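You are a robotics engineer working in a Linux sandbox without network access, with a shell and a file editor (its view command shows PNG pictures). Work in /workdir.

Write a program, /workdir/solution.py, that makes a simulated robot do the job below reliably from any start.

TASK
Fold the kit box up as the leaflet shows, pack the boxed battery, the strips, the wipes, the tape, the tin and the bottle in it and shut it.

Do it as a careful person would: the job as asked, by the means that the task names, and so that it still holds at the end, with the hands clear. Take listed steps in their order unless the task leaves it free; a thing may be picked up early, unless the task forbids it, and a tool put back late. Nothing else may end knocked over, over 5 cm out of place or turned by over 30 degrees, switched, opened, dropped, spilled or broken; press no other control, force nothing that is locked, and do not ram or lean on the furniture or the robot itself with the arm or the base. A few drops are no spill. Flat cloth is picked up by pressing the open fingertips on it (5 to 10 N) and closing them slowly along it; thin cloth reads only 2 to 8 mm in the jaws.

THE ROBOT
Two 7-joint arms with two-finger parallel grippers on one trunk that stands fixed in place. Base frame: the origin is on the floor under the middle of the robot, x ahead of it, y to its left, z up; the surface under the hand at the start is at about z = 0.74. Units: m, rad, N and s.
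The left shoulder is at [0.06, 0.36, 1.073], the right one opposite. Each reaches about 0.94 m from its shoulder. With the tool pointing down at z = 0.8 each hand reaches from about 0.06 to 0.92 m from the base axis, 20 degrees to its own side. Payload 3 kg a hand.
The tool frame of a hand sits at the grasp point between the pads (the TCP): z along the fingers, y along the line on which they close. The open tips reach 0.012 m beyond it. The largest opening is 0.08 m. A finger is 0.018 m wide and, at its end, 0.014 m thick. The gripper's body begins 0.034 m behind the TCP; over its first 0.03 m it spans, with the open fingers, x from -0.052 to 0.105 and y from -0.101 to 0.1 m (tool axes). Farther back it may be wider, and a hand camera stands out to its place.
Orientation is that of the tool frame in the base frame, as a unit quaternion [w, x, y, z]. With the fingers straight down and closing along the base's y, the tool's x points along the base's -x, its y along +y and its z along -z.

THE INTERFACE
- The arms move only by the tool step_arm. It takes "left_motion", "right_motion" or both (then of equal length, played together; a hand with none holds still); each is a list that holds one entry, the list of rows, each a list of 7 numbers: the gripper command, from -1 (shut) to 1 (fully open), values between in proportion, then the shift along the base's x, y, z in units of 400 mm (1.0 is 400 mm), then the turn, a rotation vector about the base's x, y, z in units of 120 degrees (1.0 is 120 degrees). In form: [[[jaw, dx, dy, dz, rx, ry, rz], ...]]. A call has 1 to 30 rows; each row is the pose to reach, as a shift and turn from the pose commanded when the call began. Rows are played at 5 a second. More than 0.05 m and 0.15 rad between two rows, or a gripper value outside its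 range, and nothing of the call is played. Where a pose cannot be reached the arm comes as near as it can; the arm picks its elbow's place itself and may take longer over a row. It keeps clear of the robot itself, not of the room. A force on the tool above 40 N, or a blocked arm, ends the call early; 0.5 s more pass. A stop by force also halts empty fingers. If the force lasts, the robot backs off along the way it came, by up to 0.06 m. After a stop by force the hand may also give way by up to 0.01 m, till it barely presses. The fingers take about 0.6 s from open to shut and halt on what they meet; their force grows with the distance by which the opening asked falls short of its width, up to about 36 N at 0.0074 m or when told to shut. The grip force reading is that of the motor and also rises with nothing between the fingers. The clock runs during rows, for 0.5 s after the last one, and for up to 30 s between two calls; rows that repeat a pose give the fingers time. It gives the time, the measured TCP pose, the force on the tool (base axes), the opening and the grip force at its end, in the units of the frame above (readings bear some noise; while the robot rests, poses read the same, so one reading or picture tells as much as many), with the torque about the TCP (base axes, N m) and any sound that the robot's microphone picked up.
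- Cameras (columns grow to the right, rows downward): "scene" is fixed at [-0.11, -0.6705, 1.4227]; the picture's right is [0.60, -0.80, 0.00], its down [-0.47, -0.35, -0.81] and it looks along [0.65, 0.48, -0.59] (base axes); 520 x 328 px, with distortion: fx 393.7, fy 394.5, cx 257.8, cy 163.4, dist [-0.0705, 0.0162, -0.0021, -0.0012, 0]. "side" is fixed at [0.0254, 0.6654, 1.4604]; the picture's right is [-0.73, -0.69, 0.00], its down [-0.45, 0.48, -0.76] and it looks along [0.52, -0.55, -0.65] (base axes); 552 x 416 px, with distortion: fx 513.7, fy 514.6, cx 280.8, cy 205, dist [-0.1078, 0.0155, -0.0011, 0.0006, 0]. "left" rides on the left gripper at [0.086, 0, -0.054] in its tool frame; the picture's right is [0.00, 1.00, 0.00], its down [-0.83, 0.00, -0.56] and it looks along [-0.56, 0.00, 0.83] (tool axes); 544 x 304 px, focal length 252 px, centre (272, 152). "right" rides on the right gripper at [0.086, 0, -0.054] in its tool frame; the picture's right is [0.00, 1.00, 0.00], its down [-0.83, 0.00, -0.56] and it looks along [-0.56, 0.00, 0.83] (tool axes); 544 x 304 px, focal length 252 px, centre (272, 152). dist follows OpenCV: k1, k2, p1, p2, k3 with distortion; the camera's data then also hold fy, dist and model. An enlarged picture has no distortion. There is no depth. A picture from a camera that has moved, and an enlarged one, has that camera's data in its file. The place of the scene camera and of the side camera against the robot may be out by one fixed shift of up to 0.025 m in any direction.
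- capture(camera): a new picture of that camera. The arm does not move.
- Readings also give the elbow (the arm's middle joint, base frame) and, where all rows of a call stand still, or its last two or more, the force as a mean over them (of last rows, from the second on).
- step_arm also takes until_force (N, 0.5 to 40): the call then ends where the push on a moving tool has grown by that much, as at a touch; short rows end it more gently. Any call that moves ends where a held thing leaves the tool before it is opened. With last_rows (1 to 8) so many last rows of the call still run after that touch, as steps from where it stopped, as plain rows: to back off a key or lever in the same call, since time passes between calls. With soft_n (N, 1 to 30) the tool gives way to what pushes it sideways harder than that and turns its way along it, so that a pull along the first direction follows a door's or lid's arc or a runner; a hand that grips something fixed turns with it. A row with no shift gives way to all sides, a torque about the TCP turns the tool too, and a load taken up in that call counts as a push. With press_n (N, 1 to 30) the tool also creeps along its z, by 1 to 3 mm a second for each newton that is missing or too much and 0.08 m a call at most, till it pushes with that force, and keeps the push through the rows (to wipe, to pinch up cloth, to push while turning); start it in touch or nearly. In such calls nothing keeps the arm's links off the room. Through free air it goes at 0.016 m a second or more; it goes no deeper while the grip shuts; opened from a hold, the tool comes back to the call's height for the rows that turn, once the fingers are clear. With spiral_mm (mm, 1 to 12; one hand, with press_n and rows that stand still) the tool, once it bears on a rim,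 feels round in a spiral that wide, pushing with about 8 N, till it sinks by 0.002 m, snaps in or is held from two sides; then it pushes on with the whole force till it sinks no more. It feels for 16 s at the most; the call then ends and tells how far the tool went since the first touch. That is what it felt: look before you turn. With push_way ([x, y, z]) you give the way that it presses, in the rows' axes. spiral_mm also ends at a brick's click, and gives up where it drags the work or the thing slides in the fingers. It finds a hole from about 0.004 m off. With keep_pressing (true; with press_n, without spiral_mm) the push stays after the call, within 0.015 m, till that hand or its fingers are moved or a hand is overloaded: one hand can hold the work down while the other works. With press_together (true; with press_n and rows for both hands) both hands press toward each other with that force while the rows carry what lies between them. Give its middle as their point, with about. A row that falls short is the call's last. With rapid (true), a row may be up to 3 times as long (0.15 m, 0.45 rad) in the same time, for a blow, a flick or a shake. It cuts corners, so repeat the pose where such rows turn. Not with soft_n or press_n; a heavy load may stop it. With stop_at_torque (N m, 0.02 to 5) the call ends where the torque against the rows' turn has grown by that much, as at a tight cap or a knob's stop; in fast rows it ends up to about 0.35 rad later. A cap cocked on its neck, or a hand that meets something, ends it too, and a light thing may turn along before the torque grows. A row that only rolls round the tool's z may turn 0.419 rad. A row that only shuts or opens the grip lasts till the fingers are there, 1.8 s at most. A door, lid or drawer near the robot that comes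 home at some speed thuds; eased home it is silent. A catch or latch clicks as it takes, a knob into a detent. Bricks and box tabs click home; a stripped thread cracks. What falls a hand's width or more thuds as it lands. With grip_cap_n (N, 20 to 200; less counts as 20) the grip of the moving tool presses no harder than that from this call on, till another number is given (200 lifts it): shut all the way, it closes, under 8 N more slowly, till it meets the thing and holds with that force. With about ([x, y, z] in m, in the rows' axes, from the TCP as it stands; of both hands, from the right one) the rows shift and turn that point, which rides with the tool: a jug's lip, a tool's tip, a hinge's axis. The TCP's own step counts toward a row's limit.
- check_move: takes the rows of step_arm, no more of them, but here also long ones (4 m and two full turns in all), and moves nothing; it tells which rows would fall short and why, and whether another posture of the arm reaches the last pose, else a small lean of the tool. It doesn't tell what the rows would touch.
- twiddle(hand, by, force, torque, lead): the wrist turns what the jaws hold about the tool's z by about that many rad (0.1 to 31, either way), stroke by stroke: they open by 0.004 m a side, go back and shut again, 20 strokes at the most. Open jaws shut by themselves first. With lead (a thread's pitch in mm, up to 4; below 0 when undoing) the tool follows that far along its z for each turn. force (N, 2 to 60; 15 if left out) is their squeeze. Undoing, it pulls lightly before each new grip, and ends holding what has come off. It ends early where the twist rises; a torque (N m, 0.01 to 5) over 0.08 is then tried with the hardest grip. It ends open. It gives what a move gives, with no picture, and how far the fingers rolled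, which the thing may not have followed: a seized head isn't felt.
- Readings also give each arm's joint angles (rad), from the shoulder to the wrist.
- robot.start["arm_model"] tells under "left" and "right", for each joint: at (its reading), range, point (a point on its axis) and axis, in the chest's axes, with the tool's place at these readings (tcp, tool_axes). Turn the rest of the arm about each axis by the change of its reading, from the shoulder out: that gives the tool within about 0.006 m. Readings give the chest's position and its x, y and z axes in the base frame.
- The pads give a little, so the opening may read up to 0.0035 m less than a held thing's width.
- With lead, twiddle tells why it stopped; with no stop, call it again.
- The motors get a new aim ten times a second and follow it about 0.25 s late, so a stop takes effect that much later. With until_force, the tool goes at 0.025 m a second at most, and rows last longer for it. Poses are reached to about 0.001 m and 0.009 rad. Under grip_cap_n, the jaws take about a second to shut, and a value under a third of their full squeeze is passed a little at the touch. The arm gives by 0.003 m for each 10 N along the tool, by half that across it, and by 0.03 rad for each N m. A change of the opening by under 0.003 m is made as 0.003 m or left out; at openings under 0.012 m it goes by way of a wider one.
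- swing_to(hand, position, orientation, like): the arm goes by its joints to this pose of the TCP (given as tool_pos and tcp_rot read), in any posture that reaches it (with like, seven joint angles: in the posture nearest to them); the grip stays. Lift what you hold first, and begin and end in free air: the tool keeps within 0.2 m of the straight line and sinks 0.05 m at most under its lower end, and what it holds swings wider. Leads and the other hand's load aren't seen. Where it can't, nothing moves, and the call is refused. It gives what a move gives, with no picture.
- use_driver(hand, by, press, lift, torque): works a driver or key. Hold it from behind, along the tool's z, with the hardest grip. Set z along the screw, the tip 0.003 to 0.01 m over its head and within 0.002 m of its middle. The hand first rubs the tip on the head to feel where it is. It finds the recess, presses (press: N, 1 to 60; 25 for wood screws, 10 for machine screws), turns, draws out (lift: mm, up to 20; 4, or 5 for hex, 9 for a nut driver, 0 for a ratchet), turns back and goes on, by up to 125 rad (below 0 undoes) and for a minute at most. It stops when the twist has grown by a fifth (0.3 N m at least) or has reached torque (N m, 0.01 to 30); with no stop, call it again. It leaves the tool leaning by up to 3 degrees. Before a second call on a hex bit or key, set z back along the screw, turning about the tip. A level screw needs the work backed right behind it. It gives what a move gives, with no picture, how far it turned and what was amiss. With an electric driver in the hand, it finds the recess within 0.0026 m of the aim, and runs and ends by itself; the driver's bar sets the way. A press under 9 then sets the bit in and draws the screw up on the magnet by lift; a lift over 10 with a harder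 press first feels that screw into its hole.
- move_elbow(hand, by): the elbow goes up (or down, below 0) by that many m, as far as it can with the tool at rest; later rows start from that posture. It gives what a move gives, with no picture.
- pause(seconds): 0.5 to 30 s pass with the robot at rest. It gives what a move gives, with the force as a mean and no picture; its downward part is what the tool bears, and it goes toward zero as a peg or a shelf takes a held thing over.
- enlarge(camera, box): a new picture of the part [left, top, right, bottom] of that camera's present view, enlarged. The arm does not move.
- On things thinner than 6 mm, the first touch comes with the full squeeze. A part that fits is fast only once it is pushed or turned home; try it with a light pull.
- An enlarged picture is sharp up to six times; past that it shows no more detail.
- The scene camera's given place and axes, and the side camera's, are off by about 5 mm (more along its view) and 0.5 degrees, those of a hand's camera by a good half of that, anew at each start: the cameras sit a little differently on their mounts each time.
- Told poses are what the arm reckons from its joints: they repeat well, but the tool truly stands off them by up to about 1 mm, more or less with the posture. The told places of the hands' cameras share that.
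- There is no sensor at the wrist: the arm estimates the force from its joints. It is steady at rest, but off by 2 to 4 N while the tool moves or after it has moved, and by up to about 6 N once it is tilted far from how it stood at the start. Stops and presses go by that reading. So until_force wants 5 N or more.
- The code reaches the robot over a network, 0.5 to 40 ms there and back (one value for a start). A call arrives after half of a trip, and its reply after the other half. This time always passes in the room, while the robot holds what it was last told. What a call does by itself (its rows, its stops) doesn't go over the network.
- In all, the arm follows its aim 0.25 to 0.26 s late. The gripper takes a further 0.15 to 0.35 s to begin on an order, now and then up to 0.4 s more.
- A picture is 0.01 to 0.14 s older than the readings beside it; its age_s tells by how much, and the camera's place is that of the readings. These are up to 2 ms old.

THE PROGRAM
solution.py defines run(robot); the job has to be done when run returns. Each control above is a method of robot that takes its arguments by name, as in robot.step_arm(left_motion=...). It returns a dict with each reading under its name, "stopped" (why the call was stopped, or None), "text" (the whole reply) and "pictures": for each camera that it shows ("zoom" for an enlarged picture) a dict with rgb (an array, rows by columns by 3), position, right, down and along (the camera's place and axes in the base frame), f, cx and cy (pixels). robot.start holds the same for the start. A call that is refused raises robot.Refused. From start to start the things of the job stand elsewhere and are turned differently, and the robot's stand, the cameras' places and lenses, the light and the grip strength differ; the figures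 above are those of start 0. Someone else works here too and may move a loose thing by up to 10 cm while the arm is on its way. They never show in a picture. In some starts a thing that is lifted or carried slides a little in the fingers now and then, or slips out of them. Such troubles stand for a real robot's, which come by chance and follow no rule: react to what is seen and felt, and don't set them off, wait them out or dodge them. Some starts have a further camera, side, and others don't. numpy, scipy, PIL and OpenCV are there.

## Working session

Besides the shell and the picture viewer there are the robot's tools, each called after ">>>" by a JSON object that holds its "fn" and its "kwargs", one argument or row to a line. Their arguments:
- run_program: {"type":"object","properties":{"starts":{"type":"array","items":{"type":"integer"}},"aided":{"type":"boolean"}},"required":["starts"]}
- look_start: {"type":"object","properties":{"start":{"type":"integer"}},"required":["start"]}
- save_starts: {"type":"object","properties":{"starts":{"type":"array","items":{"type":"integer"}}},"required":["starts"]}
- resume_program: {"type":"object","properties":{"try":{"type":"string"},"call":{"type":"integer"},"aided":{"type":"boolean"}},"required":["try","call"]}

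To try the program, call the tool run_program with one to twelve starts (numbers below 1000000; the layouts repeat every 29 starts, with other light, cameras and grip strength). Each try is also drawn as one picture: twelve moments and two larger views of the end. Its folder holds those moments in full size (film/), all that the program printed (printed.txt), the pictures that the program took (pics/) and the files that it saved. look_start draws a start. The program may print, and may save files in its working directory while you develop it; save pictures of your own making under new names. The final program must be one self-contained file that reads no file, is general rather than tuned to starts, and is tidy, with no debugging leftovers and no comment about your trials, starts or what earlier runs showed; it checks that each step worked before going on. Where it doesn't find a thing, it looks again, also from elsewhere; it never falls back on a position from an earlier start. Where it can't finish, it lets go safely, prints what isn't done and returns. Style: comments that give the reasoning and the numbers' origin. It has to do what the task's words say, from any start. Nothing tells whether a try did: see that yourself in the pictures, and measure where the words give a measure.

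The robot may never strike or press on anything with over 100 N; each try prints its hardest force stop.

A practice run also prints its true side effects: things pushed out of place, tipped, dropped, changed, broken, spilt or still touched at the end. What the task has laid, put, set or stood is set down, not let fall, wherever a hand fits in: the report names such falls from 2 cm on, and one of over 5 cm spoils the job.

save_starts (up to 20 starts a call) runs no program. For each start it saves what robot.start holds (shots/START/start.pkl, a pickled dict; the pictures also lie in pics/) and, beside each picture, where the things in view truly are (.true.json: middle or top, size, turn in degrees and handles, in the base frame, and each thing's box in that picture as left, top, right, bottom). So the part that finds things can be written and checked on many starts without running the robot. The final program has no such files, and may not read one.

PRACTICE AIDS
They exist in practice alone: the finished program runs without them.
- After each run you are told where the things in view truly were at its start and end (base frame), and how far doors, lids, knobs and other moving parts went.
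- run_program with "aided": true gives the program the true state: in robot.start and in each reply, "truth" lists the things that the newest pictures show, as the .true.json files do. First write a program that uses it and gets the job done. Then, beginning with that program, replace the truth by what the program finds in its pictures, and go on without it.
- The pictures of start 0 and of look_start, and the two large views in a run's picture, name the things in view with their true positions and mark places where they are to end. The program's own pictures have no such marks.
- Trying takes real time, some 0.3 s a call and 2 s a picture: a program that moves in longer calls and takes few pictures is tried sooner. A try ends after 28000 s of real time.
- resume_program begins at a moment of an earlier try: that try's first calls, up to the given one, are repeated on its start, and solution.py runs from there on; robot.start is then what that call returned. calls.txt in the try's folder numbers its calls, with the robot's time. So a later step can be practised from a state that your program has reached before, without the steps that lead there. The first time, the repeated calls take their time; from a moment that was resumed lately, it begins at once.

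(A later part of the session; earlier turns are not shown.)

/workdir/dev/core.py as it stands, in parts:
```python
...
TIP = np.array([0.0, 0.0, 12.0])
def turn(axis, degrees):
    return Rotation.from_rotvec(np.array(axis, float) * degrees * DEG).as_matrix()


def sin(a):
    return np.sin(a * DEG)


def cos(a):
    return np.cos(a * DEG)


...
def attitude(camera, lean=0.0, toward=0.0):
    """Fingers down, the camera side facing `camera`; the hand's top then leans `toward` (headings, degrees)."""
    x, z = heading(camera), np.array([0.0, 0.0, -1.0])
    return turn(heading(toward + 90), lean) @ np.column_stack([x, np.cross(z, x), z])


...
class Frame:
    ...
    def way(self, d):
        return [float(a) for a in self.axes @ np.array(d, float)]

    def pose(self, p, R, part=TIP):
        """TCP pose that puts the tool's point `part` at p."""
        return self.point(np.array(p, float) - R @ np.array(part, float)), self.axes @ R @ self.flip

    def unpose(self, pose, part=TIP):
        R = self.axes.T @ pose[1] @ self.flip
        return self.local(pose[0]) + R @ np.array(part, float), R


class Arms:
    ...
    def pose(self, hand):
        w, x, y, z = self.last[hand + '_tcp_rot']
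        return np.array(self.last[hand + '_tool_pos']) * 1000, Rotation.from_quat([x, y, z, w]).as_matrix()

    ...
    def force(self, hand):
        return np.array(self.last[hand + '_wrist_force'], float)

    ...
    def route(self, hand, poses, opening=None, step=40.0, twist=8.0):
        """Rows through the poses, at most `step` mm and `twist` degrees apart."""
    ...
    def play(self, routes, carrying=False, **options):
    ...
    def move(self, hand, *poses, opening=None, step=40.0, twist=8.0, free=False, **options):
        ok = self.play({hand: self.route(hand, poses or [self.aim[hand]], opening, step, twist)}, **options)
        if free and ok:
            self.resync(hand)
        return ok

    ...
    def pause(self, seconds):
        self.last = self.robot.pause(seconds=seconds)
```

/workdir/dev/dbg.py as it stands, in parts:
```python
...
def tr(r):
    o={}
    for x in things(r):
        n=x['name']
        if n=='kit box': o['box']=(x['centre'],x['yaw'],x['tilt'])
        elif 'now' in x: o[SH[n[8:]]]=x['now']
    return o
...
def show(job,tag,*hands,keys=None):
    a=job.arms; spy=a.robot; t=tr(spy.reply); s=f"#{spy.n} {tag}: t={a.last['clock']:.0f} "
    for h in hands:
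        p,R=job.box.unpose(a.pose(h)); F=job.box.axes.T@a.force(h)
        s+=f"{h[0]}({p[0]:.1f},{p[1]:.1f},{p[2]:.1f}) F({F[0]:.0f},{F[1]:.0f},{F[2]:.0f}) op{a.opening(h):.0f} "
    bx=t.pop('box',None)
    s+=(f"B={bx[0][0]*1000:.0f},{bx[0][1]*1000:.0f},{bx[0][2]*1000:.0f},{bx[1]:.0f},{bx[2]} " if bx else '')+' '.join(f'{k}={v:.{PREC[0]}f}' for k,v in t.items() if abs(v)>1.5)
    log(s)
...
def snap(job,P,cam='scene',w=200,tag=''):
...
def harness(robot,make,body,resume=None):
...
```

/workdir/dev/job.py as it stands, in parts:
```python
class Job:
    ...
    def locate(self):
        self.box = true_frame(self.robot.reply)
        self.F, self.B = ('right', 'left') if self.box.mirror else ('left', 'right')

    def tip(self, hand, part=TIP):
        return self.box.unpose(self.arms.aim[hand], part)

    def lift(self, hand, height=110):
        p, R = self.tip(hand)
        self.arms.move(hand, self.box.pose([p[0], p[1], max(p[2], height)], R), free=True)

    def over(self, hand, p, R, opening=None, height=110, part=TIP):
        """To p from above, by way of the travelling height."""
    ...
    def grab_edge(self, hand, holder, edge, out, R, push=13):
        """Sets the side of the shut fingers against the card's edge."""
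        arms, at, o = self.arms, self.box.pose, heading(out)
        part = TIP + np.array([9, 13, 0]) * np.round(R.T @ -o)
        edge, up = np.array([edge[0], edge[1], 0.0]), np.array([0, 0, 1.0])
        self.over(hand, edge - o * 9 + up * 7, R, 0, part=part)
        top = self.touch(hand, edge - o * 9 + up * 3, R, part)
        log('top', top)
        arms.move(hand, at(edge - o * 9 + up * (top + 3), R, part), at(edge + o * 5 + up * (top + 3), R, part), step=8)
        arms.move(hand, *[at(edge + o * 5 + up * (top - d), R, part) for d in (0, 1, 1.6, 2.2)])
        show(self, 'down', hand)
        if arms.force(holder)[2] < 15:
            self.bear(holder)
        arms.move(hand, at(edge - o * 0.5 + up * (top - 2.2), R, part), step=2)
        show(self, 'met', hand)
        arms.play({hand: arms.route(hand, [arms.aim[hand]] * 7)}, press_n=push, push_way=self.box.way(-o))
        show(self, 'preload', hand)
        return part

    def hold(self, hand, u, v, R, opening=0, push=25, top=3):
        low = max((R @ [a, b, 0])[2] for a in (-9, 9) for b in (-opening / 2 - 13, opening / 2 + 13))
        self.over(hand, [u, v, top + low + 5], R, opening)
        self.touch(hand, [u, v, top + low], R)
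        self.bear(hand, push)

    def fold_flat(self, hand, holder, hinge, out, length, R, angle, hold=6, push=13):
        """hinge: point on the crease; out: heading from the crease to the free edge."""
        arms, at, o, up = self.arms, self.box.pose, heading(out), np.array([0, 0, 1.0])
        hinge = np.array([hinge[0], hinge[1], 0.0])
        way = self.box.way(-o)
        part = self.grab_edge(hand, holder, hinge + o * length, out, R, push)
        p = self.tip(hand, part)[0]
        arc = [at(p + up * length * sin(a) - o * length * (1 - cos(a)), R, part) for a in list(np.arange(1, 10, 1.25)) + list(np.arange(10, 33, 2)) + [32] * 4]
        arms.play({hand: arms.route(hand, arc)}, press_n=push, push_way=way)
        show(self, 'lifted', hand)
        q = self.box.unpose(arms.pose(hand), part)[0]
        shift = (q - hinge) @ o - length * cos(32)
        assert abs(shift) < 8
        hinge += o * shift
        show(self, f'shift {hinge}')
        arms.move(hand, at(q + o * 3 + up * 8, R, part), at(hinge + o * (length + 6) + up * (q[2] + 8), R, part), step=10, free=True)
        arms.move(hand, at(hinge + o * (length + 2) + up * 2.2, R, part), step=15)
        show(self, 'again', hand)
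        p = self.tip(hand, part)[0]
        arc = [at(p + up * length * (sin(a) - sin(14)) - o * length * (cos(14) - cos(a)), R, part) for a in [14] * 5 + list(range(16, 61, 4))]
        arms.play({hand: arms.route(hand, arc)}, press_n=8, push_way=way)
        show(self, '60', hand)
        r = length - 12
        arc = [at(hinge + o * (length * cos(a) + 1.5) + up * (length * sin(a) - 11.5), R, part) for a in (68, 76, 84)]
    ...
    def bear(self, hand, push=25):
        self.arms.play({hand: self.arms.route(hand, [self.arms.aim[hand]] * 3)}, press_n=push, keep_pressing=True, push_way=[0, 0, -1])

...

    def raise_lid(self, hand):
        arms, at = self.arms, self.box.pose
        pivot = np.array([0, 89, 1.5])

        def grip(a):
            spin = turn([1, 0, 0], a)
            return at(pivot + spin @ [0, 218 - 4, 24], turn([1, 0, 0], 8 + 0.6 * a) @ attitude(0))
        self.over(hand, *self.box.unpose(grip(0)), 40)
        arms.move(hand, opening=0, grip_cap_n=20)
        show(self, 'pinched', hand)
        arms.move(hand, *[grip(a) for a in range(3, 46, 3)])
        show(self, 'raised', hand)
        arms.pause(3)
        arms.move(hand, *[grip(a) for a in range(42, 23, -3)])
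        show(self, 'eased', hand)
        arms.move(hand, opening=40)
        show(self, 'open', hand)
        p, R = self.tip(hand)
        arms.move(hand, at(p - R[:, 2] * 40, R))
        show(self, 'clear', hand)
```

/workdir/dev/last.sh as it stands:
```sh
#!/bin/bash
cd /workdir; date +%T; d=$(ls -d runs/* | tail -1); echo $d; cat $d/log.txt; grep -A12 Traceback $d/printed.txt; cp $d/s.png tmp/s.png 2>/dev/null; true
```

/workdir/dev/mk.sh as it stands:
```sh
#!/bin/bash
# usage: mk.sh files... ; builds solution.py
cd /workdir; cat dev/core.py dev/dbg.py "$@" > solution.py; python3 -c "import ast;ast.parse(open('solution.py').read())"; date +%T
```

>>> {"fn": "resume_program", "kwargs": {
  "try": "runs/035_start16",
  "call": 144,
  "aided": true
}}

```text
start 16: the program crashed; ended at 329 s after 30 calls; force stops 1, the hardest at 40 N; side effects: kitbox lid is still touched; picture: runs/036_start16/film.png
truly, at the start (base frame, m): kit box middle [0.593, 0.012, 0.741], turned 180.0 degrees; boxed battery middle [0.48, 0.324, 0.748], turned 20.0 degrees; kit box inside top [0.593, 0.011, 0.743], turned 180.0 degrees; strips middle [0.586, -0.398, 0.748], turned 163.0 degrees; wipes middle [0.604, 0.345, 0.749], turned -67.0 degrees; tape middle [0.477, -0.376, 0.75], turned -120.0 degrees; tin middle [0.77, 0.323, 0.749], turned 167.0 degrees; bottle middle [0.746, -0.332, 0.749], turned 89.0 degrees; kit box lid flap middle [0.591, -0.315, 0.741], turned to 0.0 degrees (shut 90.0, open 0.0); kit box lid middle [0.592, -0.211, 0.741], turned to 0.0 degrees (shut 90.0, open 0.0); kit box left lid wing middle [0.713, -0.215, 0.741], turned to 0.0 degrees (shut 90.0, open 0.0); kit box right lid wing middle [0.47, -0.213, 0.741],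 turned to 0.0 degrees (shut 90.0, open 0.0); kit box back wall middle [0.592, -0.102, 0.741], turned to -0.0 degrees (shut 90.0, open 0.0); kit box inner wall middle [0.594, 0.183, 0.741], turned to -0.0 degrees (shut 90.0, open 0.0); kit box left back ear middle [0.724, -0.102, 0.741], turned to 0.0 degrees (shut 90.0, open 0.0); kit box right back ear middle [0.461, -0.101, 0.741], turned to 0.0 degrees (shut 90.0, open 0.0)
truly, at the end (base frame, m): kit box middle [0.592, 0.026, 0.742], turned -174.0 degrees; boxed battery middle [0.48, 0.324, 0.748], turned 20.0 degrees; kit box inside top [0.592, 0.024, 0.743], turned -174.0 degrees; wipes middle [0.604, 0.345, 0.749], turned -67.0 degrees; tape middle [0.477, -0.376, 0.75], turned -120.0 degrees; tin middle [0.77, 0.323, 0.749], turned 167.0 degrees; bottle middle [0.746, -0.332, 0.749], turned 89.0 degrees; kit box lid middle [0.616, -0.196, 0.741], turned to 0.0 degrees (shut 90.0, open 0.0); kit box right lid wing middle [0.496, -0.213, 0.742], turned to 0.5 degrees (shut 90.0, open 0.0); kit box back wall middle [0.604, -0.088, 0.742], turned to -0.0 degrees (shut 90.0, open 0.0); kit box lid flap middle [0.625, -0.277, 0.762], turned to 97.8 degrees (shut 90.0, open 0.0); kit box right back ear middle [0.523, -0.07, 0.767], turned to 86.7 degrees (shut 90.0, open 0.0); kit box left lid wing middle [0.737, -0.186, 0.742], turned to 0.4 degrees (shut 90.0, open 0.0); kit box left back ear middle [0.68, -0.053, 0.767], turned to 86.7 degrees (shut 90.0, open 0.0); kit box right side middle [0.486, 0.014, 0.767], turned to 89.0 degrees (shut 90.0, open 0.0); kit box left side middle [0.698, 0.037, 0.767], turned to 89.0 degrees (shut 90.0, open 0.0)
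truly, parts that move: kit box lid flap turns from 90 (shut) to 0 (open) degrees: 0 at the start, 0 to 165.8 on the way, 97.8 at the end; kit box lid turns from 90 (shut) to 0 (open) degrees: 0 at the start, 0 to 0.1 on the way, 0 at the end; kit box left lid wing turns from 90 (shut) to 0 (open) degrees: 0 at the start, 0 to 0.4 on the way, 0.4 at the end; kit box right lid wing turns from 90 (shut) to 0 (open) degrees: 0 at the start, 0 to 0.5 on the way, 0.5 at the end; kit box back wall turns from 90 (shut) to 0 (open) degrees: -0 at the start, -0.1 to -0 on the way, -0 at the end; kit box inner wall turns from 90 (shut) to 0 (open) degrees: -0 at the start, -0 to 111.5 on the way, 92.2 at the end; kit box left back ear turns from 90 (shut) to 0 (open) degrees: 0 at the start, 0 to 86.8 on the way, 86.7 at the end; kit box right back ear turns from 90 (shut) to 0 (open) degrees: 0 at the start, 0 to 86.7 on the way, 86.7 at the end
Traceback (most recent call last):
  File "solution.py", line 451, in run
    def run(robot): harness(robot,Job,body,('035_start16',144))
                    ~~~~~~~^^^^^^^^^^^^^^^^^^^^^^^^^^^^^^^^^^^^
  File "solution.py", line 224, in harness
    try: body(job)
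         ~~~~^^^^^
  File "solution.py", line 443, in body
    j.fold_flat(B,F,[102,274],0,41,attitude(90),168,push=19)
    ~~~~~~~~~~~^^^^^^^^^^^^^^^^^^^^^^^^^^^^^^^^^^^^^^^^^^^^^
  File "solution.py", line 297, in fold_flat
    assert abs(shift) < 8
           ^^^^^^^^^^^^^^
AssertionError
```

```bash
cd /workdir && dev/last.sh | cut -c1-230
```

```text
20:50:06
runs/036_start16
   #147 STOP touch
#149 held: t=280 l(-0.6,195.9,6.6) F(9,-9,28) op0 r(0.0,358.3,110.6) F(-3,-2,0) op0 B=583,16,741,180,0 LBe=87 RBe=87 Ls=89 Rs=89
   #152 STOP touch
top 3.200048014404251
#154 down: t=287 r(-0.5,361.3,0.9) F(-2,-1,-0) op0 B=583,16,742,180,0 LBe=87 RBe=87 Ls=89 Rs=89
#155 met: t=288 r(-0.4,357.7,0.8) F(-1,5,1) op0 B=583,16,742,180,0 LBe=87 RBe=87 Ls=89 Rs=89
#156 preload: t=290 r(-0.3,357.5,0.9) F(-1,21,0) op0 B=583,16,741,180,0 LBe=87 RBe=87 Ls=89 Rs=89
#157 lifted: t=295 r(-1.0,348.8,26.7) F(2,22,10) op0 B=583,16,742,180,0 flap=38 LBe=87 RBe=87 Ls=89 Rs=89
#157 shift [-1.20482768e-16  3.05032367e+02  0.00000000e+00]: t=295 B=583,16,742,180,0 flap=38 LBe=87 RBe=87 Ls=89 Rs=89
#159 again: t=297 r(-0.6,356.8,2.4) F(-1,-1,-1) op0 B=583,16,742,180,0 flap=14 LBe=87 RBe=87 Ls=89 Rs=89
#160 60: t=301 r(-0.5,339.5,28.0) F(-5,5,-1) op0 B=583,16,742,180,0 flap=57 LBe=87 RBe=87 Ls=89 Rs=89
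#161 folded: t=304 r(-0.6,286.4,10.5) F(-2,4,2) op0 B=583,16,742,180,0 flap=166 LBe=87 RBe=87 Ls=89 Rs=89
#163 released: t=313 r(-0.0,332.8,29.5) F(-2,-0,-0) op0 B=583,16,742,180,0 flap=98 LBe=87 RBe=87 Ls=89 Rs=89
#166 held: t=315 l(-1.1,196.2,6.5) F(8,-8,29) op0 r(130.3,300.4,109.8) F(-2,-1,-2) op0 B=583,16,742,180,0 flap=98 LBe=87 RBe=87 Ls=89 Rs=89
   #169 STOP touch
top 3.1999999999999282
#171 down: t=321 r(161.2,274.2,1.3) F(-2,-1,-2) op0 B=583,16,742,180,0 flap=98 LBe=87 RBe=87 Ls=89 Rs=89
#172 met: t=322 r(157.1,274.1,1.0) F(3,0,-0) op0 B=583,16,742,180,0 flap=98 LBe=87 RBe=87 Ls=89 Rs=89
   #173 STOP stopped in row 3 (left hand): the force on the tool passed its limit at 40 N (the readings are from after the stop); the commanded pose is now the measured one
#173 preload: t=324 r(153.9,275.3,0.4) F(-2,0,-1) op0 B=584,17,742,-179,0 flap=98 LBe=87 RBe=87 Ls=89 Rs=89
#174 lifted: t=329 r(68.5,274.9,21.7) F(-1,-1,0) op0 B=592,26,742,-174,0 flap=98 RBe=87 LBe=87 Rs=89 Ls=89
Traceback (most recent call last):
  File "solution.py", line 451, in run
    def run(robot): harness(robot,Job,body,('035_start16',144))
                    ~~~~~~~^^^^^^^^^^^^^^^^^^^^^^^^^^^^^^^^^^^^
  File "solution.py", line 224, in harness
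    try: body(job)
         ~~~~^^^^^
  File "solution.py", line 443, in body
    j.fold_flat(B,F,[102,274],0,41,attitude(90),168,push=19)
```

View /workdir/tmp/s.png

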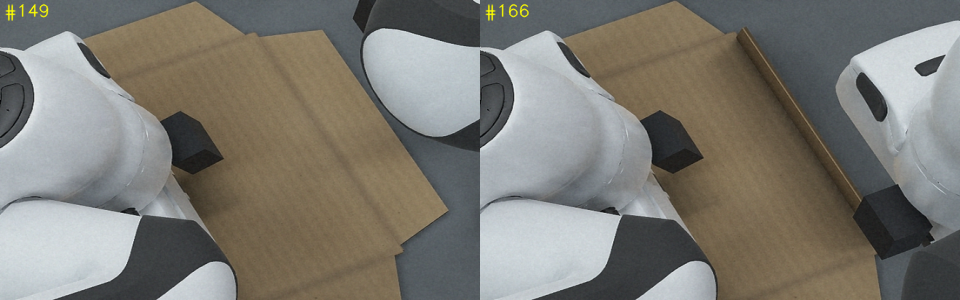

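```bash
cd /workdir && cat > dev/x.py <<'E'
def body(j):
    F,B=j.F,j.B
    j.bear(F,22)
    show(j,'held',F,B)
    j.fold_flat(B,F,[102,274],0,41,attitude(90),168,push=16)
    assert tr(j.robot.reply).get('Rwing',99)>60
    j.over(B,[-130,300,110],attitude(90))
    j.bear(F,22)
    snap(j,[0,260,20],'side',150); j.locate(); show(j,'held',F,B)
    j.fold_flat(B,F,[-102,274],180,41,attitude(90),168,push=16)
    j.lift(B)
    j.hold(F,0,0,attitude(0))
    snap(j,[0,260,20],'side',200); j.locate(); show(j,'held',F,B)
def run(robot): harness(robot,Job,body,('036_start16',166))
E
sed -i 's/if arms.force(holder)\[2\] < 15:/if arms.force(holder)[2] < 12:/' dev/job.py
dev/mk.sh dev/job.py dev/x.py
```

```text
20:50:28
```

>>> {"fn": "resume_program", "kwargs": {
  "try": "runs/036_start16",
  "call": 166,
  "aided": true
}}

```text
start 16: the program crashed; ended at 331 s after 9 calls; force stops 1, the hardest at 40 N; side effects: kitbox lid is still touched; picture: runs/037_start16/film.png
truly, at the start (base frame, m): kit box middle [0.593, 0.012, 0.741], turned 180.0 degrees; boxed battery middle [0.48, 0.324, 0.748], turned 20.0 degrees; kit box inside top [0.593, 0.011, 0.743], turned 180.0 degrees; strips middle [0.586, -0.398, 0.748], turned 163.0 degrees; wipes middle [0.604, 0.345, 0.749], turned -67.0 degrees; tape middle [0.477, -0.376, 0.75], turned -120.0 degrees; tin middle [0.77, 0.323, 0.749], turned 167.0 degrees; bottle middle [0.746, -0.332, 0.749], turned 89.0 degrees; kit box lid flap middle [0.591, -0.315, 0.741], turned to 0.0 degrees (shut 90.0, open 0.0); kit box lid middle [0.592, -0.211, 0.741], turned to 0.0 degrees (shut 90.0, open 0.0); kit box left lid wing middle [0.713, -0.215, 0.741], turned to 0.0 degrees (shut 90.0, open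 0.0); kit box right lid wing middle [0.47, -0.213, 0.741], turned to 0.0 degrees (shut 90.0, open 0.0); kit box back wall middle [0.592, -0.102, 0.741], turned to -0.0 degrees (shut 90.0, open 0.0); kit box inner wall middle [0.594, 0.183, 0.741], turned to -0.0 degrees (shut 90.0, open 0.0); kit box left back ear middle [0.724, -0.102, 0.741], turned to 0.0 degrees (shut 90.0, open 0.0); kit box right back ear middle [0.461, -0.101, 0.741], turned to 0.0 degrees (shut 90.0, open 0.0)
truly, at the end (base frame, m): kit box middle [0.591, 0.023, 0.742], turned -175.0 degrees; boxed battery middle [0.48, 0.324, 0.748], turned 20.0 degrees; kit box inside top [0.591, 0.022, 0.743], turned -175.0 degrees; wipes middle [0.604, 0.345, 0.749], turned -67.0 degrees; tape middle [0.477, -0.376, 0.75], turned -120.0 degrees; tin middle [0.77, 0.323, 0.749], turned 167.0 degrees; bottle middle [0.746, -0.332, 0.749], turned 89.0 degrees; kit box lid middle [0.611, -0.199, 0.741], turned to 0.0 degrees (shut 90.0, open 0.0); kit box right lid wing middle [0.491, -0.213, 0.742], turned to 0.8 degrees (shut 90.0, open 0.0); kit box back wall middle [0.601, -0.09, 0.741], turned to -0.0 degrees (shut 90.0, open 0.0); kit box lid flap middle [0.619, -0.28, 0.762], turned to 97.8 degrees (shut 90.0, open 0.0); kit box right back ear middle [0.52, -0.071, 0.767], turned to 86.7 degrees (shut 90.0, open 0.0); kit box left lid wing middle [0.733, -0.191, 0.742], turned to 0.3 degrees (shut 90.0, open 0.0); kit box left back ear middle [0.678, -0.056, 0.767], turned to 86.7 degrees (shut 90.0, open 0.0); kit box right side middle [0.484, 0.014, 0.767], turned to 89.0 degrees (shut 90.0, open 0.0); kit box left side middle [0.697, 0.033, 0.767], turned to 89.0 degrees (shut 90.0, open 0.0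)
truly, parts that move: kit box lid flap turns from 90 (shut) to 0 (open) degrees: 0 at the start, 0 to 165.8 on the way, 97.8 at the end; kit box lid turns from 90 (shut) to 0 (open) degrees: 0 at the start, 0 to 0.1 on the way, 0 at the end; kit box left lid wing turns from 90 (shut) to 0 (open) degrees: 0 at the start, 0 to 0.3 on the way, 0.3 at the end; kit box right lid wing turns from 90 (shut) to 0 (open) degrees: 0 at the start, 0 to 0.8 on the way, 0.8 at the end; kit box back wall turns from 90 (shut) to 0 (open) degrees: -0 at the start, -0.1 to -0 on the way, -0 at the end; kit box inner wall turns from 90 (shut) to 0 (open) degrees: -0 at the start, -0 to 92.2 on the way, 92.2 at the end; kit box left back ear turns from 90 (shut) to 0 (open) degrees: 0 at the start, 0 to 86.8 on the way, 86.7 at the end; kit box right back ear turns from 90 (shut) to 0 (open) degrees: 0 at the start, 0 to 86.7 on the way, 86.7 at the end
Traceback (most recent call last):
  File "solution.py", line 448, in run
    def run(robot): harness(robot,Job,body,('036_start16',166))
                    ~~~~~~~^^^^^^^^^^^^^^^^^^^^^^^^^^^^^^^^^^^^
  File "solution.py", line 224, in harness
    try: body(job)
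         ~~~~^^^^^
  File "solution.py", line 439, in body
    j.fold_flat(B,F,[102,274],0,41,attitude(90),168,push=16)
    ~~~~~~~~~~~^^^^^^^^^^^^^^^^^^^^^^^^^^^^^^^^^^^^^^^^^^^^^
  File "solution.py", line 297, in fold_flat
    assert abs(shift) < 8
           ^^^^^^^^^^^^^^
AssertionError
```

```bash
cd /workdir && dev/last.sh | cut -c1-230
```

```text
20:53:06
runs/037_start16
#167 held: t=316 l(-1.1,196.2,6.7) F(4,-4,21) op0 r(130.1,300.4,109.5) F(-2,-1,-2) op0 B=583,16,742,180,0 flap=98 LBe=87 RBe=87 Ls=89
   #170 STOP touch
top 3.418585482717381
#172 down: t=323 r(160.8,274.3,1.3) F(-0,-1,-1) op0 B=583,16,742,180,0 flap=98 LBe=87 RBe=87 Ls=89
#173 met: t=324 r(156.9,274.2,0.7) F(3,-2,-1) op0 B=583,16,742,180,0 flap=98 LBe=87 RBe=87 Ls=89
   #174 STOP stopped in row 7 (left hand): the force on the tool passed its limit at 40 N (the readings are from after the stop); the commanded pose is now the measured one
#174 preload: t=326 r(152.6,274.6,0.6) F(-1,-2,-2) op0 B=584,17,742,-179,0 flap=98 RBe=87 LBe=87 Rs=89
#175 lifted: t=331 r(66.7,275.7,22.0) F(-1,-0,-1) op0 B=591,23,742,-175,0 flap=98 RBe=87 LBe=87 Rs=89
Traceback (most recent call last):
  File "solution.py", line 448, in run
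    def run(robot): harness(robot,Job,body,('036_start16',166))
                    ~~~~~~~^^^^^^^^^^^^^^^^^^^^^^^^^^^^^^^^^^^^
  File "solution.py", line 224, in harness
    try: body(job)
         ~~~~^^^^^
  File "solution.py", line 439, in body
    j.fold_flat(B,F,[102,274],0,41,attitude(90),168,push=16)
```

View /workdir/tmp/s.png

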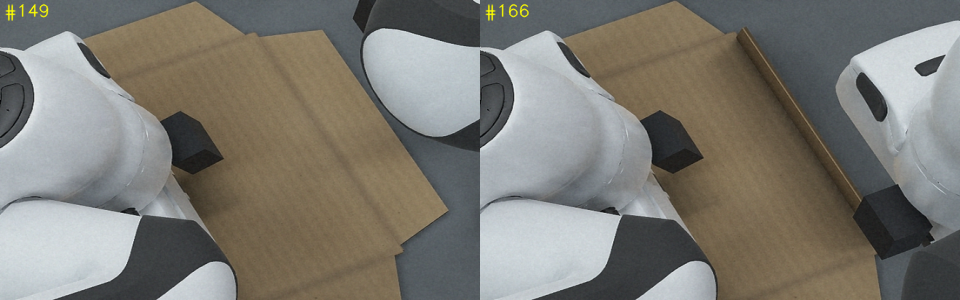

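```bash
cd /workdir
python3 - <<'E'
s=open('dev/job.py').read()
s=s.replace("hold=6, push=13):","hold=6, push=13, aside=(0, 0, 0)):")
s=s.replace("self.grab_edge(hand, holder, hinge + o * length, out, R, push)","self.grab_edge(hand, holder, hinge + aside + o * length, out, R, push)")
s=s.replace("""        arms.play({hand: arms.route(hand, [arms.aim[hand]] * 7)}, press_n=push, push_way=self.box.way(-o))
        show(self, 'preload', hand)""","""        ok = arms.play({hand: arms.route(hand, [arms.aim[hand]] * 7)}, press_n=push, push_way=self.box.way(-o))
        show(self, 'preload', hand, holder)
        assert ok""")
s=s.replace("at(hinge + o * (length + 6) + up * (q[2] + 8), R, part), step=10, free=True)","at(hinge + aside + o * (length + 6) + up * (q[2] + 8), R, part),\n                  at(hinge + o * (length + 6) + up * (q[2] + 8), R, part), step=15, free=True)")
open('dev/job.py','w').write(s)
E
sed -i 's#cp $d/s.png tmp/s.png 2>/dev/null#rm -f tmp/s.png; cp $d/s.png tmp/s.png 2>/dev/null#; s#grep -A12 Traceback $d/printed.txt;##' dev/last.sh
cat > dev/x.py <<'E'
def body(j):
    F,B=j.F,j.B
    j.hold(F,-50,195,attitude(-90,25,-90),push=25)
    show(j,'held',F,B)
    j.fold_flat(B,F,[102,274],0,41,attitude(90),168,push=15,aside=[0,-55,0])
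    assert tr(j.robot.reply).get('Rwing',99)>60
    j.lift(B)
    j.hold(F,50,195,attitude(-90,25,-90),push=25)
    j.over(B,[-130,300,110],attitude(90))
    snap(j,[0,260,20],'side',150); j.locate(); show(j,'held',F,B)
    j.fold_flat(B,F,[-102,274],180,41,attitude(90),168,push=15,aside=[0,-55,0])
    j.lift(B)
    j.hold(F,0,0,attitude(0))
    snap(j,[0,260,20],'side',200); j.locate(); show(j,'held',F,B)
def run(robot): harness(robot,Job,body,('036_start16',166))
E
dev/mk.sh dev/job.py dev/x.py
```

```text
20:54:41
```

>>> {"fn": "resume_program", "kwargs": {
  "try": "runs/036_start16",
  "call": 166,
  "aided": true
}}

```text
start 16: the program ran to its end; ended at 410 s after 48 calls; force stops 0; side effects: kitbox roll is still touched; picture: runs/038_start16/film.png
truly, at the start (base frame, m): kit box middle [0.593, 0.012, 0.741], turned 180.0 degrees; boxed battery middle [0.48, 0.324, 0.748], turned 20.0 degrees; kit box inside top [0.593, 0.011, 0.743], turned 180.0 degrees; strips middle [0.586, -0.398, 0.748], turned 163.0 degrees; wipes middle [0.604, 0.345, 0.749], turned -67.0 degrees; tape middle [0.477, -0.376, 0.75], turned -120.0 degrees; tin middle [0.77, 0.323, 0.749], turned 167.0 degrees; bottle middle [0.746, -0.332, 0.749], turned 89.0 degrees; kit box lid flap middle [0.591, -0.315, 0.741], turned to 0.0 degrees (shut 90.0, open 0.0); kit box lid middle [0.592, -0.211, 0.741], turned to 0.0 degrees (shut 90.0, open 0.0); kit box left lid wing middle [0.713, -0.215, 0.741], turned to 0.0 degrees (shut 90.0, open 0.0); kit box right lid wing middle [0.47, -0.213, 0.741], turned to 0.0 degrees (shut 90.0, open 0.0); kit box back wall middle [0.592, -0.102, 0.741], turned to -0.0 degrees (shut 90.0, open 0.0); kit box inner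 wall middle [0.594, 0.183, 0.741], turned to -0.0 degrees (shut 90.0, open 0.0); kit box left back ear middle [0.724, -0.102, 0.741], turned to 0.0 degrees (shut 90.0, open 0.0); kit box right back ear middle [0.461, -0.101, 0.741], turned to 0.0 degrees (shut 90.0, open 0.0)
truly, at the end (base frame, m): kit box middle [0.586, 0.015, 0.741], turned -180.0 degrees; boxed battery middle [0.48, 0.324, 0.748], turned 20.0 degrees; kit box inside top [0.586, 0.014, 0.743], turned -180.0 degrees; strips middle [0.586, -0.398, 0.748], turned 163.0 degrees; wipes middle [0.604, 0.345, 0.749], turned -67.0 degrees; tape middle [0.477, -0.376, 0.75], turned -120.0 degrees; tin middle [0.77, 0.323, 0.749], turned 167.0 degrees; bottle middle [0.746, -0.332, 0.749], turned 89.0 degrees; kit box inner wall middle [0.586, 0.097, 0.767], turned to 92.4 degrees (shut 90.0, open 0.0); kit box front wall middle [0.586, 0.104, 0.767], turned to 90.5 degrees (shut 90.0, open 0.0); kit box wall top middle [0.586, 0.1, 0.792], turned to 86.7 degrees (shut 90.0, open 0.0); kit box left side middle [0.693, 0.016, 0.767], turned to 89.1 degrees (shut 90.0, open 0.0); kit box right side middle [0.479, 0.015, 0.767], turned to 89.1 degrees (shut 90.0, open 0.0); kit box back wall middle [0.586, -0.099, 0.742], turned to 0.0 degrees (shut 90.0, open 0.0); kit box left lid wing middle [0.686, -0.211, 0.761], turned to 97.7 degrees (shut 90.0, open 0.0); kit box left back ear middle [0.666, -0.077, 0.767], turned to 75.7 degrees (shut 90.0, open 0.0)
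truly, parts that move: kit box lid flap turns from 90 (shut) to 0 (open) degrees: 0 at the start, 0 to 97.9 on the way, 97.8 at the end; kit box lid turns from 90 (shut) to 0 (open) degrees: 0 at the start, 0 to 0.1 on the way, 0.1 at the end; kit box left lid wing turns from 90 (shut) to 0 (open) degrees: 0 at the start, 0 to 165.8 on the way, 97.7 at the end; kit box right lid wing turns from 90 (shut) to 0 (open) degrees: 0 at the start, 0 to 164.2 on the way, 96.8 at the end; kit box back wall turns from 90 (shut) to 0 (open) degrees: -0 at the start, -0.1 to -0 on the way, 0 at the end; kit box inner wall turns from 90 (shut) to 0 (open) degrees: -0 at the start, -0 to 92.5 on the way, 92.4 at the end; kit box left back ear turns from 90 (shut) to 0 (open) degrees: 0 at the start, 0 to 86.8 on the way, 75.7 at the end; kit box right back ear turns from 90 (shut) to 0 (open) degrees: 0 at the start, 0 to 86.7 on the way, 75 at the end
```

```bash
cd /workdir && dev/last.sh | cut -c1-230
```

```text
20:58:37
runs/038_start16
   #169 STOP touch
#170 held: t=321 l(-50.6,195.6,6.8) F(8,-7,24) op0 r(130.3,300.3,109.8) F(-2,-0,-1) op0 B=583,16,742,180,0 LBe=76 flap=98 RBe=87 Ls=89 Rs=89
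   #173 STOP touch
top 3.100000000000019
#175 down: t=328 r(161.0,219.3,1.0) F(-2,-1,-1) op0 B=583,16,742,180,0 LBe=76 flap=98 RBe=87 Ls=89 Rs=89
#176 met: t=329 r(157.2,219.5,0.8) F(1,-1,-1) op0 B=583,16,742,180,0 LBe=76 flap=98 RBe=87 Ls=89 Rs=89
#177 preload: t=331 r(154.7,220.2,0.9) F(15,0,3) op0 l(-52.6,196.0,6.6) F(3,-3,24) op0 B=585,16,742,180,0 LBe=76 flap=98 RBe=87 Ls=89 Rs=89
#178 lifted: t=336 r(146.9,220.9,21.2) F(15,3,3) op0 B=586,16,742,-180,0 Rwing=30 LBe=76 flap=98 RBe=87 Ls=89 Rs=89
#178 shift [ 99.10104979 274.           0.        ]: t=336 B=586,16,742,-180,0 Rwing=30 LBe=76 flap=98 RBe=87 Ls=89 Rs=89
#180 again: t=339 r(154.7,274.1,1.7) F(-2,-1,-0) op0 B=586,16,742,-180,0 Rwing=10 LBe=76 flap=98 RBe=87 Ls=89 Rs=89
#181 60: t=343 r(137.5,273.8,27.4) F(6,-2,1) op0 B=586,16,742,-180,0 Rwing=51 LBe=76 flap=98 RBe=87 Ls=89 Rs=89
#182 folded: t=346 r(83.2,273.7,11.0) F(-1,-1,3) op0 B=586,16,742,-180,0 Rwing=164 flap=98 LBe=76 RBe=87 Ls=89 Rs=89
#184 released: t=355 r(131.3,273.8,29.5) F(-1,-2,-1) op0 B=586,16,742,-180,0 Rwing=97 LBe=76 flap=98 RBe=87 Ls=89 Rs=89
   #188 STOP touch
#192 held: t=365 l(53.2,195.8,6.6) F(7,-7,24) op0 r(-126.3,299.9,110.6) F(-1,-2,-2) op0 B=586,16,742,-180,0 Rwing=97 RBe=75 flap=98 LBe=76 Rs=89
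   #195 STOP touch
top 3.218411541874035
#197 down: t=372 r(-162.3,218.7,3.7) F(0,1,4) op0 B=586,16,742,-180,0 Rwing=97 RBe=75 flap=98 LBe=76 Rs=89
#198 met: t=373 r(-157.4,219.4,1.1) F(-5,-0,-1) op0 B=586,16,742,-180,0 Rwing=97 RBe=75 flap=98 LBe=76 Rs=89
#199 preload: t=375 r(-156.8,219.5,3.5) F(-14,0,-0) op0 l(53.0,196.1,6.6) F(6,-7,25) op0 B=586,16,742,-180,0 Lwing=4 Rwing=97 RBe=75 flap=98 LBe=76 Rs=89
#200 lifted: t=380 r(-147.6,219.6,26.8) F(-14,-0,2) op0 B=586,15,742,-180,0 Lwing=39 Rwing=97 RBe=75 flap=98 LBe=76 Rs=89
#200 shift [-99.78390891 274.           0.        ]: t=380 B=586,15,742,-180,0 Lwing=39 Rwing=97 RBe=75 flap=98 LBe=76 Rs=89
#202 again: t=384 r(-157.2,274.2,4.3) F(-1,1,2) op0 B=586,15,742,-180,0 Rwing=97 Lwing=10 RBe=75 flap=98 LBe=76 Rs=89
#203 60: t=388 r(-144.5,274.4,27.0) F(-8,2,-2) op0 B=586,15,742,-180,0 Rwing=97 Lwing=47 RBe=75 flap=98 LBe=76 Rs=89
#204 folded: t=391 r(-87.1,274.1,10.5) F(-2,0,2) op0 B=586,15,742,-180,0 Lwing=165 Rwing=97 flap=98 RBe=75 LBe=76 Rs=89
#206 released: t=399 r(-134.0,274.2,29.3) F(-3,-1,0) op0 B=586,15,742,-180,0 Rwing=97 Lwing=98 RBe=75 flap=98 LBe=76 Rs=89
   #210 STOP touch
   #211 STOP touch
   #212 STOP touch
#214 held: t=410 l(-1.6,-1.7,4.3) F(5,-3,19) op0 r(-133.1,273.4,109.4) F(-2,1,-1) op0 B=586,15,741,-180,0 inner=92 front=90 top=87 Ls=89 Rs=89 Lwing=98 LBe=76
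```

```bash
cd /workdir
python3 - <<'E'
s=open('dev/job.py').read()
a=s.index("    def raise_lid")
s=s[:a]+"""    def hold_front(self, hand):
        self.over(hand, [0, -85.7, 30], attitude(0), 40)
        self.arms.move(hand, *[self.arms.aim[hand]] * 4, opening=0, grip_cap_n=20)

    def raise_lid(self, hand):
        arms, at = self.arms, self.box.pose
        pivot = np.array([0, 89, 1.5])

        def grip(a):
            spin = turn([1, 0, 0], a)
            return at(pivot + spin @ [0, 218 - 3, 20], turn([1, 0, 0], 4 + a) @ attitude(0))
        self.over(hand, *self.box.unpose(grip(0)), 40)
        arms.move(hand, *[grip(0)] * 4, opening=0, grip_cap_n=20)
        show(self, 'pinched', hand)
        arms.move(hand, *[grip(a) for a in range(3, 40, 3)])
        show(self, 'raised', hand)
        arms.pause(4)
        arms.move(hand, *[grip(a) for a in range(36, 20, -3)])
        show(self, 'eased', hand)
        arms.move(hand, opening=50)
        show(self, 'open', hand)
        p, R = self.tip(hand)
        arms.move(hand, at(p - R[:, 2] * 45, R))
        show(self, 'clear', hand)

    def lid_pose(self, back, lid, r=152, lean=0):
        R, part = attitude(90, lean, 90), TIP - [9, 0, 0]
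        way = lambda a: np.array([0, cos(a), sin(a)])
        hinge, slope = np.array([0, 89, 1.5]) + 50 * way(back), back + lid
        if slope < 90:
            return self.box.pose(hinge + 168 * way(slope) + [0, 1.5, -12], R, part)
        return self.box.pose(hinge + r * way(slope) + 1.5 * way(slope - 90), R, part)
"""
open('dev/job.py','w').write(s)
E
cat > dev/x.py <<'E'
def body(j):
    F,B=j.F,j.B; arms,at=j.arms,j.box.pose
    j.hold_front(F)
    j.raise_lid(B)
    snap(j,[0,160,60],'side',220); show(j,'raised',F,B)
    j.over(B,[0,335,40],attitude(90),0,height=170)
    for s in (20,30,45,60,75,88):
        assert arms.move(B,j.lid_pose(s-8,8),step=12); show(j,f'slope {s}',B)
    arms.move(B,j.lid_pose(90,12),step=8); show(j,'up',B)
    snap(j,[0,60,100],'side',250)
    arms.move(F,opening=50)
    j.over(F,[0,-93,35],attitude(-90,35,-90),0,part=TIP-[9,0,0])
    arms.move(F,at([0,-90.5,35],attitude(-90,35,-90),TIP-[9,0,0]),step=2)
    show(j,'stop',F,B)
    for l in (25,40,50,60):
        assert arms.move(B,j.lid_pose(89,l),step=10); show(j,f'lid {l}',B,F)
    snap(j,[0,0,60],'side',200)
    p,R=j.tip(F); arms.move(F,at(p+[0,-60,40],R),at([0,-250,130],attitude(0)))
    for l in (66,72,76,80,84,87,90,91):
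        ok=arms.move(B,j.lid_pose(88,l+2),step=4); show(j,f'lid {l}',B)
        if not ok or arms.force(B)[2]>15: break
    snap(j,[0,-40,40],'scene',150)
    p,R=j.tip(B)
    for h in (5,15,40,100):
        arms.move(B,at(p+[0,0,h],R),step=10); show(j,f'off {h}',B)
    arms.pause(5)
    snap(j,[0,0,40],'scene',200); show(j,'end')
def run(robot): harness(robot,Job,body,('038_start16',214))
E
dev/mk.sh dev/job.py dev/x.py
```

```text
21:00:28
```

>>> {"fn": "resume_program", "kwargs": {
  "try": "runs/038_start16",
  "call": 214,
  "aided": true
}}

```text
start 16: the program ran to its end; ended at 485 s after 47 calls; force stops 0; side effects: none; picture: runs/039_start16/film.png
truly, at the start (base frame, m): kit box middle [0.593, 0.012, 0.741], turned 180.0 degrees; boxed battery middle [0.48, 0.324, 0.748], turned 20.0 degrees; kit box inside top [0.593, 0.011, 0.743], turned 180.0 degrees; strips middle [0.586, -0.398, 0.748], turned 163.0 degrees; wipes middle [0.604, 0.345, 0.749], turned -67.0 degrees; tape middle [0.477, -0.376, 0.75], turned -120.0 degrees; tin middle [0.77, 0.323, 0.749], turned 167.0 degrees; bottle middle [0.746, -0.332, 0.749], turned 89.0 degrees; kit box lid flap middle [0.591, -0.315, 0.741], turned to 0.0 degrees (shut 90.0, open 0.0); kit box lid middle [0.592, -0.211, 0.741], turned to 0.0 degrees (shut 90.0, open 0.0); kit box left lid wing middle [0.713, -0.215, 0.741], turned to 0.0 degrees (shut 90.0, open 0.0); kit box right lid wing middle [0.47, -0.213, 0.741], turned to 0.0 degrees (shut 90.0, open 0.0); kit box back wall middle [0.592, -0.102, 0.741], turned to -0.0 degrees (shut 90.0, open 0.0); kit box inner wall middle [0.594, 0.183, 0.741], turned to -0.0 degrees (shut 90.0, open 0.0); kit box left back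 ear middle [0.724, -0.102, 0.741], turned to 0.0 degrees (shut 90.0, open 0.0); kit box right back ear middle [0.461, -0.101, 0.741], turned to 0.0 degrees (shut 90.0, open 0.0)
truly, at the end (base frame, m): kit box middle [0.586, 0.014, 0.742], turned -180.0 degrees; boxed battery middle [0.48, 0.324, 0.748], turned 20.0 degrees; kit box inside top [0.586, 0.012, 0.743], turned -180.0 degrees; wipes middle [0.604, 0.345, 0.749], turned -67.0 degrees; tape middle [0.477, -0.376, 0.75], turned -120.0 degrees; tin middle [0.77, 0.323, 0.749], turned 167.0 degrees; bottle middle [0.746, -0.332, 0.749], turned 89.0 degrees; kit box wall top middle [0.586, 0.1, 0.792], turned to 84.1 degrees (shut 90.0, open 0.0); kit box inner wall middle [0.586, 0.096, 0.768], turned to 95.0 degrees (shut 90.0, open 0.0); kit box front wall middle [0.586, 0.104, 0.767], turned to 89.5 degrees (shut 90.0, open 0.0); kit box left side middle [0.693, 0.015, 0.767], turned to 89.0 degrees (shut 90.0, open 0.0); kit box right side middle [0.479, 0.014, 0.767], turned to 89.0 degrees (shut 90.0, open 0.0); kit box right back ear middle [0.507, -0.079, 0.767], turned to 75.4 degrees (shut 90.0, open 0.0); kit box back wall middle [0.587, -0.1, 0.742], turned to -0.3 degrees (shut 90.0, open 0.0); kit box lid middle [0.587, -0.208, 0.755], turned to 9.5 degrees (shut 90.0, open 0.0); kit box left lid wing middle [0.687, -0.208, 0.775], turned to 97.7 degrees (shut 90.0, open 0.0)
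truly, parts that move: kit box lid flap turns from 90 (shut) to 0 (open) degrees: 0 at the start, 0 to 98.9 on the way, 98 at the end; kit box lid turns from 90 (shut) to 0 (open) degrees: 0 at the start, 0 to 29.9 on the way, 9.5 at the end; kit box left lid wing turns from 90 (shut) to 0 (open) degrees: 0 at the start, 0 to 165.8 on the way, 97.7 at the end; kit box right lid wing turns from 90 (shut) to 0 (open) degrees: 0 at the start, 0 to 164.2 on the way, 96.8 at the end; kit box back wall turns from 90 (shut) to 0 (open) degrees: -0 at the start, -0.3 to -0 on the way, -0.3 at the end; kit box inner wall turns from 90 (shut) to 0 (open) degrees: -0 at the start, -0 to 95.3 on the way, 95 at the end; kit box left back ear turns from 90 (shut) to 0 (open) degrees: 0 at the start, 0 to 86.8 on the way, 75.7 at the end; kit box right back ear turns from 90 (shut) to 0 (open) degrees: 0 at the start, 0 to 86.7 on the way, 75.4 at the end
```

```bash
cd /workdir && dev/last.sh | cut -c1-230
```

```text
21:06:53
runs/039_start16
#220 pinched: t=425 r(0.3,304.2,21.3) F(-2,2,-2) op3 B=586,16,742,-180,0 top=86 flap=95 inner=94 front=90 Lwing=98 Rwing=97 Rs=89
#221 raised: t=428 r(-0.1,243.3,152.4) F(-2,2,-1) op3 B=586,15,744,-180,2 top=86 flap=89 inner=95 front=90 lid=30 Lwing=98 Rwing=97 Rs=89
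#223 eased: t=435 r(-0.2,281.9,97.4) F(-2,-1,-1) op3 B=586,15,742,-180,0 top=86 flap=90 inner=95 front=90 lid=20 Lwing=98 Rwing=97 Rs=89
#224 open: t=436 r(-0.3,282.1,97.1) F(-2,-1,-0) op50 B=586,15,742,-180,0 top=86 inner=95 front=90 flap=90 lid=7 Lwing=98 Rwing=97 Rs=89
#225 clear: t=437 r(-0.0,262.9,138.4) F(-2,-0,-0) op50 B=586,15,742,-180,0 top=85 inner=95 front=90 flap=90 Rs=89 Ls=89 lid=7 Rwing=97
#226 raised: t=437 l(0.2,-85.9,29.8) F(-1,-1,1) op9 r(-0.0,262.9,138.4) F(-2,-0,-0) op50 B=586,15,742,-180,0 top=85 inner=95 front=90 flap=90 Rs=89 Ls=89 lid=7 Rwing=97
#229 slope 20: t=442 r(-0.4,305.6,57.4) F(-1,0,-0) op0 B=586,15,742,-180,0 top=85 inner=95 front=90 flap=99 lid=9 Rwing=97 Lwing=98 Rs=89
#230 slope 30: t=444 r(0.0,290.9,92.4) F(-1,-1,-2) op0 B=586,15,742,-180,0 top=85 inner=95 front=90 flap=98 lid=9 Rs=89 Ls=89 Rwing=97
#231 slope 45: t=445 r(-0.3,257.8,138.3) F(-0,0,-1) op0 B=586,15,742,-180,0 top=85 inner=95 front=90 flap=98 Rs=89 Ls=89 lid=9 Rwing=97
#232 slope 60: t=447 r(0.2,213.8,174.6) F(-1,0,-3) op0 B=586,15,742,-180,0 top=85 inner=95 front=90 Rs=89 Ls=89 flap=98 lid=9 Rwing=97
#233 slope 75: t=448 r(0.3,161.6,197.5) F(-1,-0,-1) op0 B=586,15,742,-180,0 top=85 inner=95 front=90 Rs=89 Ls=89 LBe=76 RBe=75 lid=9
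#234 slope 88: t=450 r(0.2,113.3,206.4) F(-1,-1,-1) op0 B=586,15,742,-180,0 top=85 inner=95 front=90 Rs=89 Ls=89 LBe=76 RBe=75
#235 up: t=452 r(-0.1,67.3,200.5) F(-1,1,0) op0 B=586,15,742,-180,0 top=85 inner=95 front=90 Rs=89 Ls=89 LBe=76 RBe=75
#240 stop: t=458 l(0.4,-98.0,29.5) F(-1,-2,2) op0 r(-0.2,67.3,200.8) F(-2,-0,-1) op0 B=586,15,742,-180,0 front=90 top=84 inner=95 Rs=89 Ls=89 RBe=75 LBe=76 lid=9
#241 lid 25: t=459 r(0.3,37.7,190.9) F(-2,0,0) op0 l(0.5,-97.7,29.4) F(-1,-1,1) op0 B=586,14,742,-180,0 front=90 top=84 inner=95 Rs=89 Ls=89 RBe=75 LBe=76 lid=10
#242 lid 40: t=461 r(0.2,4.1,170.6) F(-2,-0,-1) op0 l(0.5,-97.8,29.4) F(-1,-1,2) op0 B=586,14,742,-180,0 front=90 top=84 inner=95 Rs=89 Ls=89 RBe=75 LBe=76 lid=10
#243 lid 50: t=462 r(0.1,-15.4,152.5) F(-3,0,-0) op0 l(0.5,-97.8,29.3) F(-1,-1,2) op0 B=586,14,742,-180,0 front=90 top=84 inner=95 Rs=89 Ls=89 RBe=75 LBe=76 lid=10
#244 lid 60: t=463 r(-0.4,-30.9,131.4) F(-2,-0,-1) op0 l(0.5,-97.8,29.4) F(-1,-1,2) op0 B=586,14,742,-180,0 front=90 top=84 inner=95 Rs=89 Ls=89 LBe=76 RBe=75 lid=10
#247 lid 66: t=468 r(0.2,-38.8,115.2) F(-3,-0,-2) op0 B=586,14,742,-180,0 top=84 inner=95 front=90 RFe=90 Ls=89 Rs=89 LBe=76 RBe=75
#248 lid 72: t=469 r(0.1,-44.9,100.3) F(-3,-1,-1) op0 B=586,14,742,-180,0 top=84 inner=95 front=90 RFe=90 Ls=89 Rs=89 LBe=76 RBe=75
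#249 lid 76: t=470 r(-0.3,-48.0,89.8) F(-2,1,-1) op0 B=586,14,742,-180,0 top=84 inner=95 front=90 RFe=90 Ls=89 Rs=89 LBe=76 RBe=75
#250 lid 80: t=471 r(-0.4,-49.9,79.5) F(-1,-1,-0) op0 B=586,14,742,-180,0 top=84 inner=95 front=90 RFe=90 Ls=89 Rs=89 LBe=76 RBe=75
#251 lid 84: t=472 r(0.1,-51.5,68.4) F(-1,-1,-1) op0 B=586,14,742,-180,0 top=84 inner=95 front=90 RFe=90 Ls=89 Rs=89 LBe=76 RBe=75
#252 lid 87: t=473 r(-0.8,-52.4,61.1) F(-0,1,-1) op0 B=586,14,742,-180,0 top=84 inner=95 front=90 RFe=90 Ls=89 Rs=89 LBe=76 RBe=75
#253 lid 90: t=474 r(0.1,-52.9,52.9) F(-0,0,-2) op0 B=586,14,742,-180,0 top=84 inner=95 front=90 RFe=90 Ls=89 Rs=89 LBe=76 RBe=75
#254 lid 91: t=475 r(-0.4,-52.4,50.4) F(-1,0,-1) op0 B=586,14,742,-180,0 top=84 inner=95 front=90 RFe=90 Ls=89 Rs=89 LBe=76 RBe=75
#256 off 5: t=476 r(-0.6,-52.4,55.3) F(-2,-0,0) op0 B=586,14,742,-180,0 top=84 inner=95 front=90 RFe=90 Ls=89 Rs=89 LBe=76 RBe=75
#257 off 15: t=476 r(-0.3,-52.5,65.2) F(-3,0,0) op0 B=586,14,742,-180,0 top=84 inner=95 front=90 RFe=90 Ls=89 Rs=89 LBe=76 RBe=75
#258 off 40: t=478 r(0.0,-52.5,90.7) F(-1,-1,-2) op0 B=586,14,742,-180,0 top=84 inner=95 front=90 RFe=90 Ls=89 Rs=89 LBe=76 RBe=75
#259 off 100: t=479 r(-0.2,-52.9,150.6) F(-1,-1,-1) op0 B=586,14,742,-180,0 top=84 inner=95 front=90 RFe=90 Ls=89 Rs=89 LBe=76 RBe=75
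#261 end: t=485 B=586,14,742,-180,0 top=84 inner=95 front=90 Ls=89 Rs=89 LBe=76 RBe=75 lid=10
```

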